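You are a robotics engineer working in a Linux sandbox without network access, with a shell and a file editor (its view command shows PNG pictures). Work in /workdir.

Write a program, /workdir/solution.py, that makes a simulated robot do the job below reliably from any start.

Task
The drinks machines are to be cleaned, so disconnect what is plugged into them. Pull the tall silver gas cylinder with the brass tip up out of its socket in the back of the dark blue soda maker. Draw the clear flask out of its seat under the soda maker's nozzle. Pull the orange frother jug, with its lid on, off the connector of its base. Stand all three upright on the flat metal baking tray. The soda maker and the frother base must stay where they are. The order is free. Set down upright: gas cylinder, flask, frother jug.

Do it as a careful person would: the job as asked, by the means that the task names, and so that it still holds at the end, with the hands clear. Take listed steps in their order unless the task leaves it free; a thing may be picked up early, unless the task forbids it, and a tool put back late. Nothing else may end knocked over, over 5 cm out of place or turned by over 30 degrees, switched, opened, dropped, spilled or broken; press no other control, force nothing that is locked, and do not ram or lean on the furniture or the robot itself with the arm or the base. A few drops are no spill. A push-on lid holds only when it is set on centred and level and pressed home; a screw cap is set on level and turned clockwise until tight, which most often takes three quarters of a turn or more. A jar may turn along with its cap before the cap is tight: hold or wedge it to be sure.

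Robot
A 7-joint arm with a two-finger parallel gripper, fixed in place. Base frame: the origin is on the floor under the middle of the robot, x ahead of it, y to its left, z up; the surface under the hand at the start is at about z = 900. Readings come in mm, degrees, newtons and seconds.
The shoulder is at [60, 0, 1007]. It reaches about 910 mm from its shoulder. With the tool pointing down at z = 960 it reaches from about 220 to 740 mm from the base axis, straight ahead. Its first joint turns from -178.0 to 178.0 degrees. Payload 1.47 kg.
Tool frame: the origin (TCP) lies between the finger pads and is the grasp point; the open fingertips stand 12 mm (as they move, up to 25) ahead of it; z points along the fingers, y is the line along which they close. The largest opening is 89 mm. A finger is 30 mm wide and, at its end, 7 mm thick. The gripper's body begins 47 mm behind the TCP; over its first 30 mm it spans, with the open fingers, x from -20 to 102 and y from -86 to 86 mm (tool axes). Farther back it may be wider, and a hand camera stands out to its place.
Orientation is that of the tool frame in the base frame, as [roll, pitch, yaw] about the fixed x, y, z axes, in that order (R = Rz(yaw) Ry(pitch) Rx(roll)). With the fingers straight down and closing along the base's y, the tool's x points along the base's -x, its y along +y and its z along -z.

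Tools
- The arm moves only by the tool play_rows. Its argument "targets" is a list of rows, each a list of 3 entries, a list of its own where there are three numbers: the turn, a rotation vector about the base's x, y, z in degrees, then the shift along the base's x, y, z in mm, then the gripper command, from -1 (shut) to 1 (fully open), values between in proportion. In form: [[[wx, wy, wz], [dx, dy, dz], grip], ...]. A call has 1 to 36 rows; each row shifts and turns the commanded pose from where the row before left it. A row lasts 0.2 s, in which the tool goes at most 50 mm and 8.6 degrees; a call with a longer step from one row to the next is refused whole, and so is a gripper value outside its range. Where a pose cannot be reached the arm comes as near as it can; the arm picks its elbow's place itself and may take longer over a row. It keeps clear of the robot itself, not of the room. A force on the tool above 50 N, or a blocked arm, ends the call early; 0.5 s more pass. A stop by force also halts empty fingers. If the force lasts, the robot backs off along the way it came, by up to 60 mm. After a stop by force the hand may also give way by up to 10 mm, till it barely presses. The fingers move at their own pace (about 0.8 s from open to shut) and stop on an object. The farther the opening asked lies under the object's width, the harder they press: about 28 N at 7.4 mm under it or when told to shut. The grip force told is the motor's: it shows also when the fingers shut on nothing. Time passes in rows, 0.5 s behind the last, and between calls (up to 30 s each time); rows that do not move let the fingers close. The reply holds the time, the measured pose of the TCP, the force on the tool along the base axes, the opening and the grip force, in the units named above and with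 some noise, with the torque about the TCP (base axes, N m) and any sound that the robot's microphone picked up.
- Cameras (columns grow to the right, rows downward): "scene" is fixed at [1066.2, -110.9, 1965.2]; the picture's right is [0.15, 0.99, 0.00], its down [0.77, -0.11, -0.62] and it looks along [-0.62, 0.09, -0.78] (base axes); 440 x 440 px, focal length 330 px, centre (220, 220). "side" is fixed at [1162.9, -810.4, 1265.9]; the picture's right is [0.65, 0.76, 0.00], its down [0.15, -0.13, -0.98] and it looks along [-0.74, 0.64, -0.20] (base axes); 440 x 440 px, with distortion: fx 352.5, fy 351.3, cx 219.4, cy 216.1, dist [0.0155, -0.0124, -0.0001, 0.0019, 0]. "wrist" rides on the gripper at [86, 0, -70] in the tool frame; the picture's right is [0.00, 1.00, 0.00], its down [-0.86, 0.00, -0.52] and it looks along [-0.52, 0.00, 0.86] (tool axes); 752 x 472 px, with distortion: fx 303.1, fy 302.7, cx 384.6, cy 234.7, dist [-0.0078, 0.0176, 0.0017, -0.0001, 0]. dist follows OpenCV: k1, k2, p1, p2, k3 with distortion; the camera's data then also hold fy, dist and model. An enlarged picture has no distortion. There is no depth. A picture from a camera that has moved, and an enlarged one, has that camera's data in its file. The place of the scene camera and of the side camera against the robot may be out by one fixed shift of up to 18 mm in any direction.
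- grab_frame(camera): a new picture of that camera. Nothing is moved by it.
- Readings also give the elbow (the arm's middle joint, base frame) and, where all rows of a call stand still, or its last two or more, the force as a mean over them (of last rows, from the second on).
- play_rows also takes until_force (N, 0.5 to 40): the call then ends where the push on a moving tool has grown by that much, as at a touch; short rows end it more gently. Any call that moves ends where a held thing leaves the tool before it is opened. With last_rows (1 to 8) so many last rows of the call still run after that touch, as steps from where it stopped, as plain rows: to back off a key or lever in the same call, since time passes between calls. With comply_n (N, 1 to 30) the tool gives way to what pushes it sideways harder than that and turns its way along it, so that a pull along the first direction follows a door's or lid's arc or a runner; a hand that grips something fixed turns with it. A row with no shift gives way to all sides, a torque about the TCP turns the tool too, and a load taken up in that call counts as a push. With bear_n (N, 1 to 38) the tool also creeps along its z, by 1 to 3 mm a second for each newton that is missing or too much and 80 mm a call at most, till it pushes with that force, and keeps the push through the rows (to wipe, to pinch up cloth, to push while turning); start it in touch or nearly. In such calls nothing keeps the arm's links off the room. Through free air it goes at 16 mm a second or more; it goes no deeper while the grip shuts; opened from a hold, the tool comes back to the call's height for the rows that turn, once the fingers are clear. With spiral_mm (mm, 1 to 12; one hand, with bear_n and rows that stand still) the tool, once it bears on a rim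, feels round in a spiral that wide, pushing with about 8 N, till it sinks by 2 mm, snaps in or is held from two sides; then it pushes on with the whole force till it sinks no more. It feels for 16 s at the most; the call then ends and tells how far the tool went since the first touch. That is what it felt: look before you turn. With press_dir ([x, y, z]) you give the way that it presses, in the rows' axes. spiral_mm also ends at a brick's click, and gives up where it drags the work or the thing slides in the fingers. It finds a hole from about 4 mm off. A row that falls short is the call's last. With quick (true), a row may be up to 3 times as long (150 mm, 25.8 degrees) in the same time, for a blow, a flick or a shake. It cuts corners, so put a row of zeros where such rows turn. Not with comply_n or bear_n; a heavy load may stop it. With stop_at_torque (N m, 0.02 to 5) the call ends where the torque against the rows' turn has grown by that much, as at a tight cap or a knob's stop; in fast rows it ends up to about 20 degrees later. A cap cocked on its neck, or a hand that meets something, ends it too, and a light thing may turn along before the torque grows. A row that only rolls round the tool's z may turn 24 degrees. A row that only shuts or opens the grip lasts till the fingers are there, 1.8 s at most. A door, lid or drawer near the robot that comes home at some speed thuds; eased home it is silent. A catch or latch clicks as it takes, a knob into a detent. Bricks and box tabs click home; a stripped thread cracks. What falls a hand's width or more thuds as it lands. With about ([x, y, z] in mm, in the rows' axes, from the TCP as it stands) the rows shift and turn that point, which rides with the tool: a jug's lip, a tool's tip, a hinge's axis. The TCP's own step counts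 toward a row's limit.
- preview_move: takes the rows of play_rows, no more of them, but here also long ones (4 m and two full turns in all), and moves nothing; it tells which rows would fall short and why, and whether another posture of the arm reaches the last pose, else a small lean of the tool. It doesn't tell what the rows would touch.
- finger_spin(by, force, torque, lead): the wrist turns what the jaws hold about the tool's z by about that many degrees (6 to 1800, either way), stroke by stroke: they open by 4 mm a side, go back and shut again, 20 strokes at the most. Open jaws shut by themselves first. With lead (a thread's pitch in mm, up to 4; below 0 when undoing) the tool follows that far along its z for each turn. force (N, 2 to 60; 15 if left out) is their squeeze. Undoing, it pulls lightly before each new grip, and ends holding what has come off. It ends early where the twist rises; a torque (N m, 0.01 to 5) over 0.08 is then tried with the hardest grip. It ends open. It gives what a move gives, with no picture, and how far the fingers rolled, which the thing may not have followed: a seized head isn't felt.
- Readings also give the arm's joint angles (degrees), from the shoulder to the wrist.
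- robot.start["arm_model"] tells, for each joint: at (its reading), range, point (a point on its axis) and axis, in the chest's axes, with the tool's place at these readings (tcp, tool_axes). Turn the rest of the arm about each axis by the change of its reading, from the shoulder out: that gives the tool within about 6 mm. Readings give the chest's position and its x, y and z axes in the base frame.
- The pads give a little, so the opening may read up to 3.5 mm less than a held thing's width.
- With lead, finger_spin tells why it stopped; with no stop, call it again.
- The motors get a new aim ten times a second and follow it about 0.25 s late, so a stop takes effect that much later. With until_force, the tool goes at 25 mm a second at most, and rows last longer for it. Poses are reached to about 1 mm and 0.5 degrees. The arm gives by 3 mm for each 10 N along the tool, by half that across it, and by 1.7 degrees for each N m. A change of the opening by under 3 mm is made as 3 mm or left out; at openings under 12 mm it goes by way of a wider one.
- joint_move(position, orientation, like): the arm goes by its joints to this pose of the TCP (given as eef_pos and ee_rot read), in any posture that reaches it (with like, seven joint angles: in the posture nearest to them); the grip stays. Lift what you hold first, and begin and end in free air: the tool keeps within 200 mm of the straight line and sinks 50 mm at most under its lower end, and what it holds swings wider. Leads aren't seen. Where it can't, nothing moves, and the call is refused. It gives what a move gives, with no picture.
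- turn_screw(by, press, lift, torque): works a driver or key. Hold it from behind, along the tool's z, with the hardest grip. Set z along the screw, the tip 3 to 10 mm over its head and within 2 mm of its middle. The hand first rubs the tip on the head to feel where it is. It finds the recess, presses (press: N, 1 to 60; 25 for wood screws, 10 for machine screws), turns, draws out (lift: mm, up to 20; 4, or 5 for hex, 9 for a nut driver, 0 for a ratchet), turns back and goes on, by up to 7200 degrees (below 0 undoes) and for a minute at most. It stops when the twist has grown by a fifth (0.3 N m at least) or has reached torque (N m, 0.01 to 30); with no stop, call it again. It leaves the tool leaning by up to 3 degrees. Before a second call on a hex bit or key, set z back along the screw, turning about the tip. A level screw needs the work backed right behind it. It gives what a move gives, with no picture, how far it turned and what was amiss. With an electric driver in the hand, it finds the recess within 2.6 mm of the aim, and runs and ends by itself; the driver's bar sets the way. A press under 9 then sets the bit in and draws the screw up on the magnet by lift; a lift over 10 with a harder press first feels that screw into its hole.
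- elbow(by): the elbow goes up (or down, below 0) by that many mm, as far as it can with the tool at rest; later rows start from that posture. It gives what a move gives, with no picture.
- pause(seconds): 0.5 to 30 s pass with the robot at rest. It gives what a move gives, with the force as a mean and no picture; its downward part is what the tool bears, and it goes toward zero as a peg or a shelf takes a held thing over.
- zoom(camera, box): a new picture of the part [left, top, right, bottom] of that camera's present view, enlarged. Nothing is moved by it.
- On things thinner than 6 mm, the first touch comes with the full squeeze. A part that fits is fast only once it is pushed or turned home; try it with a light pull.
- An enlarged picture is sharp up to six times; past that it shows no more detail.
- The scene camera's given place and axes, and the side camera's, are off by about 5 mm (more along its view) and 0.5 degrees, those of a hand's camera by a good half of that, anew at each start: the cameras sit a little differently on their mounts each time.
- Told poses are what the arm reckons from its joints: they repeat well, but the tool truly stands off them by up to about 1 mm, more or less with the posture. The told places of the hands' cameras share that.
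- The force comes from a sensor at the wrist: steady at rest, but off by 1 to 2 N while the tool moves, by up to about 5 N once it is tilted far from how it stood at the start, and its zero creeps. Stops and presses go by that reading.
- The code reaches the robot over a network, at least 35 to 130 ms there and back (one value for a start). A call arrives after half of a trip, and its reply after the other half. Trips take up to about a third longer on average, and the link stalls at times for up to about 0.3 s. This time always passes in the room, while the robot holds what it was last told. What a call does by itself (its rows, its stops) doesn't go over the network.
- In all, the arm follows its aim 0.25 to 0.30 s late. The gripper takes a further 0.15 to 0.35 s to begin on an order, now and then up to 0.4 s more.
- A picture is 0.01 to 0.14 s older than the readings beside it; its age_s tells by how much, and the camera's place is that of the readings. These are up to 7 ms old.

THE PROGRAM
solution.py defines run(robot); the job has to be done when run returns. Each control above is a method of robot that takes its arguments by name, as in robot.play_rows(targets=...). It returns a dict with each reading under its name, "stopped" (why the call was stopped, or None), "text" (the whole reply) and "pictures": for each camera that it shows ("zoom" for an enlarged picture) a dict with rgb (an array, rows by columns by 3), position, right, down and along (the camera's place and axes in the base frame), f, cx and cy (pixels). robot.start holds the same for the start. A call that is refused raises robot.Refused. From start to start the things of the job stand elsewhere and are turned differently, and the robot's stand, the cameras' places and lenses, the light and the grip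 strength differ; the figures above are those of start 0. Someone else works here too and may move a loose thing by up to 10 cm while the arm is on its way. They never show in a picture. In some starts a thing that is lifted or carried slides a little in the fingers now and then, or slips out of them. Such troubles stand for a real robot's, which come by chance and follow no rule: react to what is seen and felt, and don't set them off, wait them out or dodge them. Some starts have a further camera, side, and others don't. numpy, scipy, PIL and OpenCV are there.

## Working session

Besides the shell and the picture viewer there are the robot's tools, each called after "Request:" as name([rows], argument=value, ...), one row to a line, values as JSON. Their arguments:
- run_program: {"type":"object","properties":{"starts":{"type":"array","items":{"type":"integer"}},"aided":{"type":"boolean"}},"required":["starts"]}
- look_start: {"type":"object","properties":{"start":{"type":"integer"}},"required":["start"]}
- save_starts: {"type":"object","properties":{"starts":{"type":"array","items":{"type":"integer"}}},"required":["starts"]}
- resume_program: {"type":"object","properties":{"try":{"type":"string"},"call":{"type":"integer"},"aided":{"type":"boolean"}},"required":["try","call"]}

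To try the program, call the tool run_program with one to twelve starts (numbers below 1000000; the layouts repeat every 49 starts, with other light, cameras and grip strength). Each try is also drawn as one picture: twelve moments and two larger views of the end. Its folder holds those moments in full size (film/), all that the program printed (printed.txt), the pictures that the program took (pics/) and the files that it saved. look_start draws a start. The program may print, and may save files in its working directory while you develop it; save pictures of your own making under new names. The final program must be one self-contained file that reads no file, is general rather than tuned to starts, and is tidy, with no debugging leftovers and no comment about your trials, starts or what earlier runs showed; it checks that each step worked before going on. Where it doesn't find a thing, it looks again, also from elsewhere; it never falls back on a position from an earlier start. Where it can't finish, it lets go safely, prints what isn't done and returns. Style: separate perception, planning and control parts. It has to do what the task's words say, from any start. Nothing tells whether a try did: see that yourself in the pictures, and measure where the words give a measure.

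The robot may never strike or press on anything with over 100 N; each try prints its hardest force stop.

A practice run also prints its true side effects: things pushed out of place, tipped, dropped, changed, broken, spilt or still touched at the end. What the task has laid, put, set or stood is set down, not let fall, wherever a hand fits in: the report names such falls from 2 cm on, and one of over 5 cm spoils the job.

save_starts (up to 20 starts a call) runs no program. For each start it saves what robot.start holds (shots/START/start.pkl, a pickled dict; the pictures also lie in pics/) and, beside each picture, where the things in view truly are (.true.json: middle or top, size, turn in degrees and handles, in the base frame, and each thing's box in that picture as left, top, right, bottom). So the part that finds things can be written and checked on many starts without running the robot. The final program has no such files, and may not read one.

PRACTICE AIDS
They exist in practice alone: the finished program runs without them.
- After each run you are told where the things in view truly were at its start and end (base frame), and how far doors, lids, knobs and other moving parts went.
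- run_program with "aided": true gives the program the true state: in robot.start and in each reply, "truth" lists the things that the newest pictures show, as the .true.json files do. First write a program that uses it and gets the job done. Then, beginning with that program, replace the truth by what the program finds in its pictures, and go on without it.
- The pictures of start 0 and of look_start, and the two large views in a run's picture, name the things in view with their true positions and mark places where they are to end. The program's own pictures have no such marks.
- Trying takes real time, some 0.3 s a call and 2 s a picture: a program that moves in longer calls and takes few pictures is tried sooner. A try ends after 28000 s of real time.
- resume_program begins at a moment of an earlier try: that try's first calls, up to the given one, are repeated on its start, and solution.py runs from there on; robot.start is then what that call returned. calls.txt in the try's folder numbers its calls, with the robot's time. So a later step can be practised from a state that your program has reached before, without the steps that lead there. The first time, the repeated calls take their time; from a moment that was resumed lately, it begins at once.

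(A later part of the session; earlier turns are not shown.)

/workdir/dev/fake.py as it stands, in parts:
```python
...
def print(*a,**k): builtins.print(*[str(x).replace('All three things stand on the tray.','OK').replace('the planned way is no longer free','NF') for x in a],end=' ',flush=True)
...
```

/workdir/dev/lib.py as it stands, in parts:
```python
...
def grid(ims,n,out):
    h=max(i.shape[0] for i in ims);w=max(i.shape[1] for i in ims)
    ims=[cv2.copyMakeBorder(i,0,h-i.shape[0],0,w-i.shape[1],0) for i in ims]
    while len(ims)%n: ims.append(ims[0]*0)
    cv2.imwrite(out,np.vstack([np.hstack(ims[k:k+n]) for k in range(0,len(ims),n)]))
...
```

Request:
resume_program(try="049_start346", call=28, aided=true)

```text
start 346: the program ran to its end; ended at 102 s after 3 calls; force stops 0; side effects: frother jug tipped; egg lid was pushed out of place; frother lid was pushed out of place; frother jug was dropped, not set down; picture: runs/050_start346/film.png
truly, at the start (base frame, mm): gas cylinder middle [402.0, 347.0, 1073.0], turned 81.0 degrees; baking tray middle [520.0, -358.0, 909.0], turned -90.0 degrees; soda flask middle [524.0, 328.0, 1028.0], turned 81.0 degrees; frother jug middle [510.0, 572.0, 987.0], turned 90.0 degrees; soda maker middle [470.0, 336.0, 1075.0], turned 81.0 degrees; milk frother base middle [527.0, 550.0, 915.0], turned 90.0 degrees; citrus press lever middle [422.0, -21.0, 1428.0], turned to -0.0 degrees (shut 0.0, open 105.0); citrus press ram middle [500.0, -70.0, 1209.0], slid to -0.0 (shut 0.0, open 85.0); lever citrus press middle [485.0, -70.0, 1095.0], turned 90.0 degrees
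truly, at the end (base frame, mm): gas cylinder middle [402.0, 347.0, 1073.0], turned 81.0 degrees; baking tray middle [520.0, -358.0, 909.0], turned -90.0 degrees; soda flask middle [524.0, 328.0, 1028.0], turned 81.0 degrees; frother jug middle [500.0, 705.0, 951.0], turned 100.0 degrees; soda maker middle [470.0, 336.0, 1075.0], turned 81.0 degrees; milk frother base middle [527.0, 550.0, 915.0], turned 90.0 degrees; milk frother base plug middle [377.0, 660.0, 962.0], turned 90.0 degrees; frother key middle [585.0, 550.0, 923.0], slid to -0.0 (shut 0.0, open 3.0); milk frother base cord middle [416.0, 627.0, 908.0]; soda maker head middle [520.0, 328.0, 1197.0], slid to 0.4 (shut 0.0, open 30.0); frother lid middle [622.0, 667.0, 914.0], turned 19.0 degrees; water jug middle [671.0, 533.0, 970.0], turned 80.0 degrees; gas key middle [524.0, 328.0, 1228.0], slid to -0.0 (shut 0.0, open 3.0); egg water measure middle [695.0, 690.0, 938.0], turned 90.0 degrees; egg boiler middle [528.0, 820.0, 926.0], turned 90.0 degrees; egg boiler lid middle [513.0, 895.0, 988.0], turned 90.0 degrees
truly, parts that move: citrus press lever turns from 0 (shut) to 105 (open) degrees: -0 at the start, -0 to -0 on the way, -0 at the end; citrus press ram slides from 0 (shut) to 85 (open) mm: -0 at the start, -0 to -0 on the way, -0 at the end; gas key slides from 0 (shut) to 3 (open) mm: -0 at the start, -0 to -0 on the way, -0 at the end; soda maker head slides from 0 (shut) to 30 (open) mm: 0.4 at the start, 0.4 to 0.4 on the way, 0.4 at the end; frother key slides from 0 (shut) to 3 (open) mm: -0 at the start, -0 to -0 on the way, -0 at the end
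clock: 101.8
eef_pos: [496.5, 599.4, 1160.0]
ee_rot: [-179.7, -55.9, 15.5]
ft_force: [-0.2, -0.1, -0.6]
mean force: [-0.13, -0.1, -0.51]
torque: [0.02, -0.08, 0.02]
gripper_width: 0.0
gripper_force: 22.6
joint angles: [37.7, 32.3, 40.0, 68.3, -73.3, 62.0, 74.8]
elbow: [190.0, 143.0, 1233.0]
joints allow a turn about the tool's z of: [100.0, -250.0]
chest position: [0.0, -0.0, 1007.0]
chest axes: [[1.0, 0.0, 0.0], [0.0, 1.0, 0.0], [0.0, 0.0, 1.0]]
wrist [('frother jug', [500.0, 705.0, 951.0], [136.0, 92.0, 125.0], 100.0, 90), ('egg boiler', [528.0, 820.0, 926.0], [170.0, 185.0, 52.0], 90.0, 0), ('egg boiler lid', [513.0, 895.0, 988.0], [164.0, 164.0, 104.0], 90.0, 33)]
scene [('frother jug', [500.0, 705.0, 951.0], [136.0, 92.0, 125.0], 100.0, 90), ('egg boiler', [528.0, 820.0, 926.0], [170.0, 185.0, 52.0], 90.0, 0), ('egg boiler lid', [513.0, 895.0, 988.0], [164.0, 164.0, 104.0], 90.0, 33)]
side [('frother jug', [500.0, 705.0, 951.0], [136.0, 92.0, 125.0], 100.0, 90), ('egg boiler', [528.0, 820.0, 926.0], [170.0, 185.0, 52.0], 90.0, 0), ('egg boiler lid', [513.0, 895.0, 988.0], [164.0, 164.0, 104.0], 90.0, 33)]
```

Request:
resume_program(try="049_start346", call=29, aided=true)

```text
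start 346: the program ran to its end; ended at 104 s after 3 calls; force stops 0; side effects: frother jug tipped; egg lid was pushed out of place; frother lid was pushed out of place; frother jug was dropped, not set down; picture: runs/051_start346/film.png
truly, at the start (base frame, mm): gas cylinder middle [402.0, 347.0, 1073.0], turned 81.0 degrees; baking tray middle [520.0, -358.0, 909.0], turned -90.0 degrees; soda flask middle [524.0, 328.0, 1028.0], turned 81.0 degrees; frother jug middle [510.0, 572.0, 987.0], turned 90.0 degrees; soda maker middle [470.0, 336.0, 1075.0], turned 81.0 degrees; milk frother base middle [527.0, 550.0, 915.0], turned 90.0 degrees; citrus press lever middle [422.0, -21.0, 1428.0], turned to -0.0 degrees (shut 0.0, open 105.0); citrus press ram middle [500.0, -70.0, 1209.0], slid to -0.0 (shut 0.0, open 85.0); lever citrus press middle [485.0, -70.0, 1095.0], turned 90.0 degrees
truly, at the end (base frame, mm): gas cylinder middle [402.0, 347.0, 1073.0], turned 81.0 degrees; baking tray middle [520.0, -358.0, 909.0], turned -90.0 degrees; soda flask middle [524.0, 328.0, 1028.0], turned 81.0 degrees; frother jug middle [500.0, 705.0, 951.0], turned 100.0 degrees; soda maker middle [470.0, 336.0, 1075.0], turned 81.0 degrees; milk frother base middle [527.0, 550.0, 915.0], turned 90.0 degrees; milk frother base plug middle [377.0, 660.0, 962.0], turned 90.0 degrees; frother key middle [585.0, 550.0, 923.0], slid to -0.0 (shut 0.0, open 3.0); milk frother base cord middle [416.0, 627.0, 908.0]; soda maker head middle [520.0, 328.0, 1197.0], slid to 0.4 (shut 0.0, open 30.0); frother lid middle [622.0, 667.0, 914.0], turned 19.0 degrees; water jug middle [671.0, 533.0, 970.0], turned 80.0 degrees; gas key middle [524.0, 328.0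, 1228.0], slid to -0.0 (shut 0.0, open 3.0); egg water measure middle [695.0, 690.0, 938.0], turned 90.0 degrees; egg boiler middle [528.0, 820.0, 926.0], turned 90.0 degrees; egg boiler lid middle [513.0, 895.0, 988.0], turned 90.0 degrees
truly, parts that move: citrus press lever turns from 0 (shut) to 105 (open) degrees: -0 at the start, -0 to -0 on the way, -0 at the end; citrus press ram slides from 0 (shut) to 85 (open) mm: -0 at the start, -0 to -0 on the way, -0 at the end; frother key slides from 0 (shut) to 3 (open) mm: -0 at the start, -0 to -0 on the way, -0 at the end; soda maker head slides from 0 (shut) to 30 (open) mm: 0.4 at the start, 0.4 to 0.4 on the way, 0.4 at the end; gas key slides from 0 (shut) to 3 (open) mm: -0 at the start, -0 to -0 on the way, -0 at the end
clock: 103.4
eef_pos: [496.6, 599.4, 1160.0]
ee_rot: [-179.7, -55.9, 15.5]
ft_force: [-0.1, -0.1, -0.6]
mean force: [-0.15, -0.07, -0.51]
torque: [0.02, -0.07, 0.02]
gripper_width: 28.1
gripper_force: 0.0
joint angles: [37.7, 32.3, 40.0, 68.3, -73.3, 62.0, 74.8]
elbow: [190.0, 143.0, 1233.0]
joints allow a turn about the tool's z of: [100.0, -250.0]
chest position: [0.0, -0.0, 1007.0]
chest axes: [[1.0, 0.0, 0.0], [0.0, 1.0, 0.0], [0.0, 0.0, 1.0]]
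wrist [('frother jug', [500.0, 705.0, 951.0], [136.0, 92.0, 125.0], 100.0, 90), ('egg boiler', [528.0, 820.0, 926.0], [170.0, 185.0, 52.0], 90.0, 0), ('egg boiler lid', [513.0, 895.0, 988.0], [164.0, 164.0, 104.0], 90.0, 33)]
scene [('frother jug', [500.0, 705.0, 951.0], [136.0, 92.0, 125.0], 100.0, 90), ('egg boiler', [528.0, 820.0, 926.0], [170.0, 185.0, 52.0], 90.0, 0), ('egg boiler lid', [513.0, 895.0, 988.0], [164.0, 164.0, 104.0], 90.0, 33)]
side [('frother jug', [500.0, 705.0, 951.0], [136.0, 92.0, 125.0], 100.0, 90), ('egg boiler', [528.0, 820.0, 926.0], [170.0, 185.0, 52.0], 90.0, 0), ('egg boiler lid', [513.0, 895.0, 988.0], [164.0, 164.0, 104.0], 90.0, 33)]
```

```bash
cd /workdir && cp dev/solution_049.py solution.py && ls -d runs/05* && ls runs/05*/pics | grep png
```

```text
runs/050_start346
runs/051_start346
039_wrist.png
040_scene.png
041_side.png
041_wrist.png
042_scene.png
043_side.png
```

```bash
cd /workdir && cat > solution.py <<'E'
def run(robot):
    s=robot.start
    print(s['text'][:900], s['stopped'])
    r=robot.grab_frame(camera='wrist')
    print([(t['name'],t.get('centre'),t.get('size'),t.get('yaw'),t.get('tilt')) for t in r.get('truth',[]) if t['name'] in ('frother jug',)])
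    robot.grab_frame(camera='scene')
E
```

```text
(no output)
```

Request:
resume_program(try="049_start346", call=26, aided=true)

```text
start 346: the program ran to its end; ended at 98 s after 2 calls; force stops 0; side effects: frother jug is still touched; picture: runs/052_start346/film.png
truly, at the start (base frame, mm): gas cylinder middle [402.0, 347.0, 1073.0], turned 81.0 degrees; baking tray middle [520.0, -358.0, 909.0], turned -90.0 degrees; soda flask middle [524.0, 328.0, 1028.0], turned 81.0 degrees; frother jug middle [510.0, 572.0, 987.0], turned 90.0 degrees; soda maker middle [470.0, 336.0, 1075.0], turned 81.0 degrees; milk frother base middle [527.0, 550.0, 915.0], turned 90.0 degrees; citrus press lever middle [422.0, -21.0, 1428.0], turned to -0.0 degrees (shut 0.0, open 105.0); citrus press ram middle [500.0, -70.0, 1209.0], slid to -0.0 (shut 0.0, open 85.0); lever citrus press middle [485.0, -70.0, 1095.0], turned 90.0 degrees
truly, at the end (base frame, mm): gas cylinder middle [402.0, 347.0, 1073.0], turned 81.0 degrees; baking tray middle [520.0, -358.0, 909.0], turned -90.0 degrees; soda flask middle [524.0, 328.0, 1028.0], turned 81.0 degrees; frother jug middle [510.0, 572.0, 1013.0], turned 90.0 degrees; soda maker middle [470.0, 336.0, 1075.0], turned 81.0 degrees; milk frother base middle [527.0, 550.0, 915.0], turned 90.0 degrees; frother lid middle [510.0, 551.0, 1084.0], turned 90.0 degrees; milk frother base plug middle [377.0, 660.0, 962.0], turned 90.0 degrees; milk frother base cord middle [416.0, 627.0, 908.0]; frother key middle [585.0, 550.0, 923.0], slid to -0.0 (shut 0.0, open 3.0); egg boiler lid middle [520.0, 820.0, 1004.0], turned 90.0 degrees; egg boiler middle [528.0, 820.0, 926.0], turned 90.0 degrees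; water jug middle [671.0, 533.0, 970.0], turned 80.0 degrees; egg water measure middle [695.0, 690.0, 938.0], turned 90.0 degrees; egg boiler switch middle [627.0, 820.0, 925.0], turned to -8.0 degrees (shut -8.0, open 8.0); walnut middle [715.0, 852.0, 921.0], turned 90.0 degrees
truly, parts that move: citrus press lever turns from 0 (shut) to 105 (open) degrees: -0 at the start, -0 to -0 on the way, -0 at the end; citrus press ram slides from 0 (shut) to 85 (open) mm: -0 at the start, -0 to -0 on the way, -0 at the end; gas key slides from 0 (shut) to 3 (open) mm: -0 at the start, -0 to -0 on the way, -0 at the end; soda maker head slides from 0 (shut) to 30 (open) mm: 0.4 at the start, 0.4 to 0.4 on the way, 0.4 at the end; frother key slides from 0 (shut) to 3 (open) mm: -0 at the start, -0 to -0 on the way, -0 at the end; egg boiler switch turns from -8 (shut) to 8 (open) degrees: -8 at the start, -8 to -8 on the way, -8 at the end
clock: 98.1
eef_pos: [498.7, 632.3, 1034.4]
ee_rot: [179.5, -56.0, -2.5]
ft_force: [-0.2, -0.1, -4.4]
mean force: [-0.2, -0.11, -4.51]
torque: [0.3, -0.04, 0.03]
gripper_width: 11.9
gripper_force: 27.8
joint angles: [55.3, 54.6, 32.3, 46.9, -82.4, 79.6, 90.1]
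elbow: [187.0, 233.0, 1141.0]
chest position: [0.1, 0.1, 1007.0]
chest axes: [[1.0, 0.0, -0.0001], [0.0, 1.0, -0.0001], [0.0001, 0.0001, 1.0]] None
[('frother jug', [510.0, 572.0, 1013.0], [136.0, 92.0, 125.0], 90.0, 1)]
```

Request:
resume_program(try="049_start346", call=27, aided=true)

```text
start 346: the program ran to its end; ended at 101 s after 2 calls; force stops 0; side effects: frother jug tipped; frother lid was pushed out of place; egg lid was pushed out of place; frother jug was dropped, not set down; picture: runs/053_start346/film.png
truly, at the start (base frame, mm): gas cylinder middle [402.0, 347.0, 1073.0], turned 81.0 degrees; baking tray middle [520.0, -358.0, 909.0], turned -90.0 degrees; soda flask middle [524.0, 328.0, 1028.0], turned 81.0 degrees; frother jug middle [510.0, 572.0, 987.0], turned 90.0 degrees; soda maker middle [470.0, 336.0, 1075.0], turned 81.0 degrees; milk frother base middle [527.0, 550.0, 915.0], turned 90.0 degrees; citrus press lever middle [422.0, -21.0, 1428.0], turned to -0.0 degrees (shut 0.0, open 105.0); citrus press ram middle [500.0, -70.0, 1209.0], slid to -0.0 (shut 0.0, open 85.0); lever citrus press middle [485.0, -70.0, 1095.0], turned 90.0 degrees
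truly, at the end (base frame, mm): gas cylinder middle [402.0, 347.0, 1073.0], turned 81.0 degrees; baking tray middle [520.0, -358.0, 909.0], turned -90.0 degrees; soda flask middle [524.0, 328.0, 1028.0], turned 81.0 degrees; frother jug middle [493.0, 707.0, 956.0], turned 102.0 degrees; soda maker middle [470.0, 336.0, 1075.0], turned 81.0 degrees; milk frother base middle [527.0, 550.0, 915.0], turned 90.0 degrees; milk frother base plug middle [377.0, 660.0, 962.0], turned 90.0 degrees; frother key middle [585.0, 550.0, 923.0], slid to -0.0 (shut 0.0, open 3.0); milk frother base cord middle [416.0, 627.0, 908.0]; frother lid middle [600.0, 670.0, 917.0], turned 40.0 degrees; soda maker head middle [520.0, 328.0, 1197.0], slid to 0.4 (shut 0.0, open 30.0); gas key middle [524.0, 328.0, 1228.0], slid to -0.0 (shut 0.0, open 3.0); water jug middle [671.0, 533.0, 970.0], turned 80.0 degrees; egg water measure middle [695.0, 690.0, 938.0], turned 90.0 degrees; egg boiler middle [528.0, 820.0, 926.0], turned 90.0 degrees; egg boiler switch middle [627.0, 820.0, 925.0], turned to -8.0 degrees (shut -8.0, open 8.0)
truly, parts that move: citrus press lever turns from 0 (shut) to 105 (open) degrees: -0 at the start, -0 to -0 on the way, -0 at the end; citrus press ram slides from 0 (shut) to 85 (open) mm: -0 at the start, -0 to -0 on the way, -0 at the end; frother key slides from 0 (shut) to 3 (open) mm: -0 at the start, -0 to -0 on the way, -0 at the end; egg boiler switch turns from -8 (shut) to 8 (open) degrees: -8 at the start, -8 to -8 on the way, -8 at the end; soda maker head slides from 0 (shut) to 30 (open) mm: 0.4 at the start, 0.4 to 0.4 on the way, 0.4 at the end; gas key slides from 0 (shut) to 3 (open) mm: -0 at the start, -0 to -0 on the way, -0 at the end
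clock: 100.6
eef_pos: [496.5, 599.4, 1160.1]
ee_rot: [-179.7, -55.8, 15.6]
ft_force: [0.0, -0.1, -0.8]
torque: [0.03, -0.1, 0.03]
gripper_width: 0.0
gripper_force: 22.9
joint angles: [37.5, 32.3, 40.0, 68.4, -73.2, 61.9, 74.7]
elbow: [190.0, 143.1, 1233.0]
joints allow a turn about the tool's z of: [100.0, -250.0]
chest position: [0.0, -0.0, 1007.0]
chest axes: [[1.0, 0.0, 0.0], [0.0, 1.0, 0.0], [0.0, 0.0, 1.0]]
heard: thud
stopped in row 10: the held thing left the tool; the commanded pose is now the measured one stopped in row 10: the held thing left the tool; the commanded pose is now the measured one
[('frother jug', [477.0, 708.0, 963.0], [136.0, 92.0, 125.0], 103.0, 72)]
```

```bash
cd /workdir && cp dev/solution_049.py solution.py && python3 - <<'E'
import sys,glob;sys.path.insert(0,'dev')
from lib import *
f=['runs/049_start346/pics/029_wrist.png']+sorted(glob.glob('runs/052*/pics/*wrist.png'))
print(f);grid([cv2.imread(x) for x in f],2,'/tmp/a.png')
E
```

```text
['runs/049_start346/pics/029_wrist.png', 'runs/052_start346/pics/036_wrist.png']
```

View /tmp/a.png

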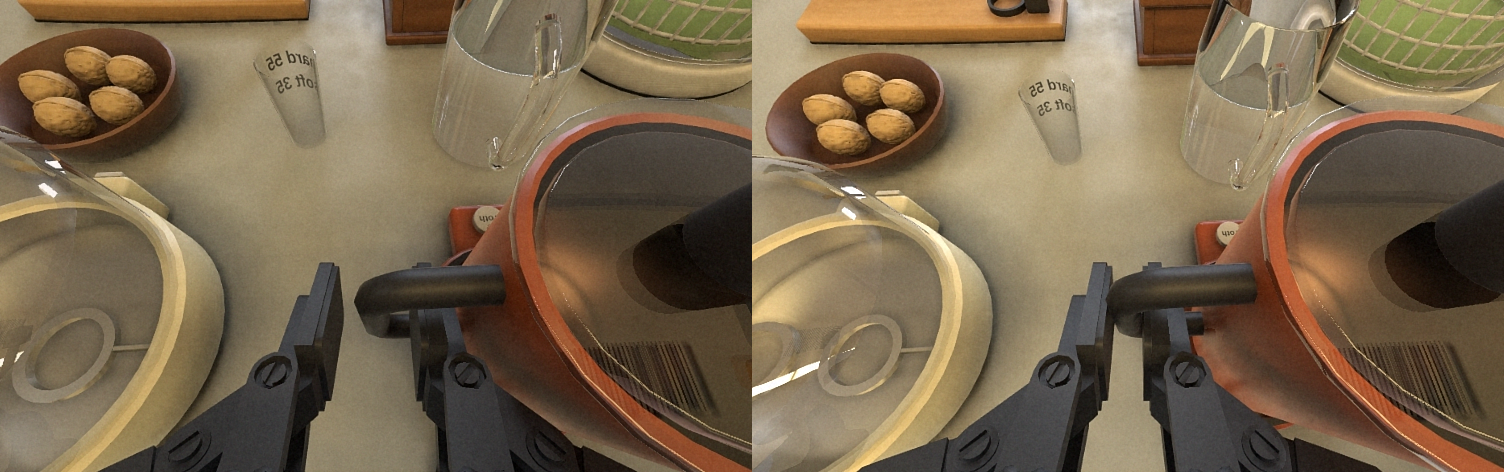

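```bash
cd /workdir && cmp solution.py dev/solution_049.py && echo SAME && wc -l solution.py && python3 -m py_compile solution.py && echo compiled && grep -nE "open\(|pickle|truth|imwrite|\.save\(|TODO|debug|DEBUG|start [0-9]|run [0-9]|trial" solution.py; grep -n "print(" solution.py; sed -n 1,60p solution.py
```

```text
SAME
1953 solution.py
compiled
1606:                print(f"Setback: {setback}.")
1609:        print(f"Not done: {', '.join(left)} not stood on the tray." if left else "All three things stand on the tray.")
1710:            print(f"Not found: {', '.join(thing.name for thing in self.sought)}.")
1949:                print(f"Setback: {setback}.")
"""Takes the gas cylinder, the flask and the frother jug off their machines and stands them on the baking tray.

The file has four parts: what the things look like, perception, planning and control.
Lengths are in mm, angles in degrees, forces in newtons, all in the robot's base frame.
"""
from collections import Counter, deque, namedtuple
from dataclasses import dataclass, replace
from functools import cache, cached_property
from itertools import islice, product
from operator import attrgetter

import cv2
import numpy as np
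from scipy.spatial import ConvexHull
from scipy.spatial.transform import Rotation

TABLE = 900.0
UP = np.array([0.0, 0.0, 1.0])


def heading(deg):
    """Level unit vector(s) at an angle from the base's x."""
    angle = np.radians(deg)
    return np.stack([np.cos(angle), np.sin(angle), np.zeros_like(angle)], axis=-1)


def bearing(vector):
    return np.degrees(np.arctan2(vector[..., 1], vector[..., 0]))


def wrapped(deg):
    return (deg + 180) % 360 - 180


def turn(vector_deg):
    return Rotation.from_rotvec(vector_deg, degrees=True).as_matrix()


def turn_between(a, b):
    """Rotation vector (base axes) that takes orientation a to b."""
    m = b @ np.swapaxes(a, -1, -2)
    axis = m[..., (2, 0, 1), (1, 2, 0)] - m[..., (1, 2, 0), (2, 0, 1)]
    sine = np.sqrt((axis * axis).sum(axis=-1, keepdims=True)) + 1e-12
    return axis / sine * np.degrees(np.arctan2(sine, np.einsum("...ii", m)[..., None] - 1))


# =============================================================================
# The things: solid parts in each thing's own frame (u ahead, v to its left, z up from its foot)
# =============================================================================

Box = namedtuple("Box", "u half_widths z corner bevel colour")
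Round = namedtuple("Round", "u v profile colour")
Rod = namedtuple("Rod", "start end radius colour")

# A part without a colour is room to keep out of, not something to be seen.
SHAPES = {
    "soda maker": [
        Box((-163, 55), (62, 62), (0, 2), 0.5, 0.5, "black"),
        Box((-163, 55), (62, 62), (0, 20), 8, 7, "dark blue"),
        Box((-83, -53), (36, 36), (20, 350), 7, 7, "wood"),
```

```bash
cd /workdir && grep -n "#" solution.py | head -150; python3 -m pyflakes solution.py 2>&1 | head
```

```text
47:# =============================================================================
48:# The things: solid parts in each thing's own frame (u ahead, v to its left, z up from its foot)
49:# =============================================================================
55:# A part without a colour is room to keep out of, not something to be seen.
103:# Where a thing sits in its machine's frame.
106:# The dark line round the flask, and the height of the rim of its seat.
166:# =============================================================================
167:# Perception
168:# =============================================================================
193:# Shades are log(red / green), log(blue / green) and log(green). Each colour runs from a pale to a deep shade,
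194:# told as differences from the counter's, and has a spread.
201:# From the robot's foot, facing the counter: points of its top, and the middles of the squares that a search goes through.
209:# Points on a thing's outline with their tangents, the share of the outline that they are, and points on its coloured faces.
212:# A held thing as it would be if it were turned upright about the point that it is held by, and how far it leans.
678:# =============================================================================
679:# Planning
680:# =============================================================================
682:# Capsules (link, one end, other end, radius) of the arm standing straight up, from the shoulder.
710:# From the robot's foot, facing the counter: the cupboards behind, and the counter with a layer for things that aren't looked for.
713:# Farther off and at the counter's ends such things are taken to be higher.
1142:# A pose to work at: the fingers' opening there, the hold, the thing as it then stands, how much this choice is disliked,
1143:# and how far the thing leans away from the fingers while it hangs free.
1145:# A posture in free room, the legs from it in to the work and out again, and their costs.
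1147:# One half of a visit: the hand with its load (at the work, and in free room), the things about, and its first move off the work.
1149:# A pose on the way; with a rise, a swing of the elbow at that pose.
1151:# The stops through free room and those of the legs, the work, the last posture and the cost.
1369:# A way to hold a thing: the point in its frame and its width there, how far the fingers must draw back to be clear of it,
1370:# how far it may slide down in them, the azimuths of the fingers in its frame, their pitches with the camera up and with it
1371:# down (the best first), and fits: how far the point lies ahead of the TCP, the opening, and how much that is disliked.
1385:# The holds of each thing, those that bear the most sliding first.
1390:# The lift that frees each thing from its seat, and about what it weighs.
1449:# From the frother base: the socket rail that it is plugged into, and room for what stands behind and beside the machines.
1503:# =============================================================================
1504:# Control
1505:# =============================================================================
1649:    # Looking
1720:    # Moving
1778:    # Taking and setting down
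python3.13: No module named pyflakes
```

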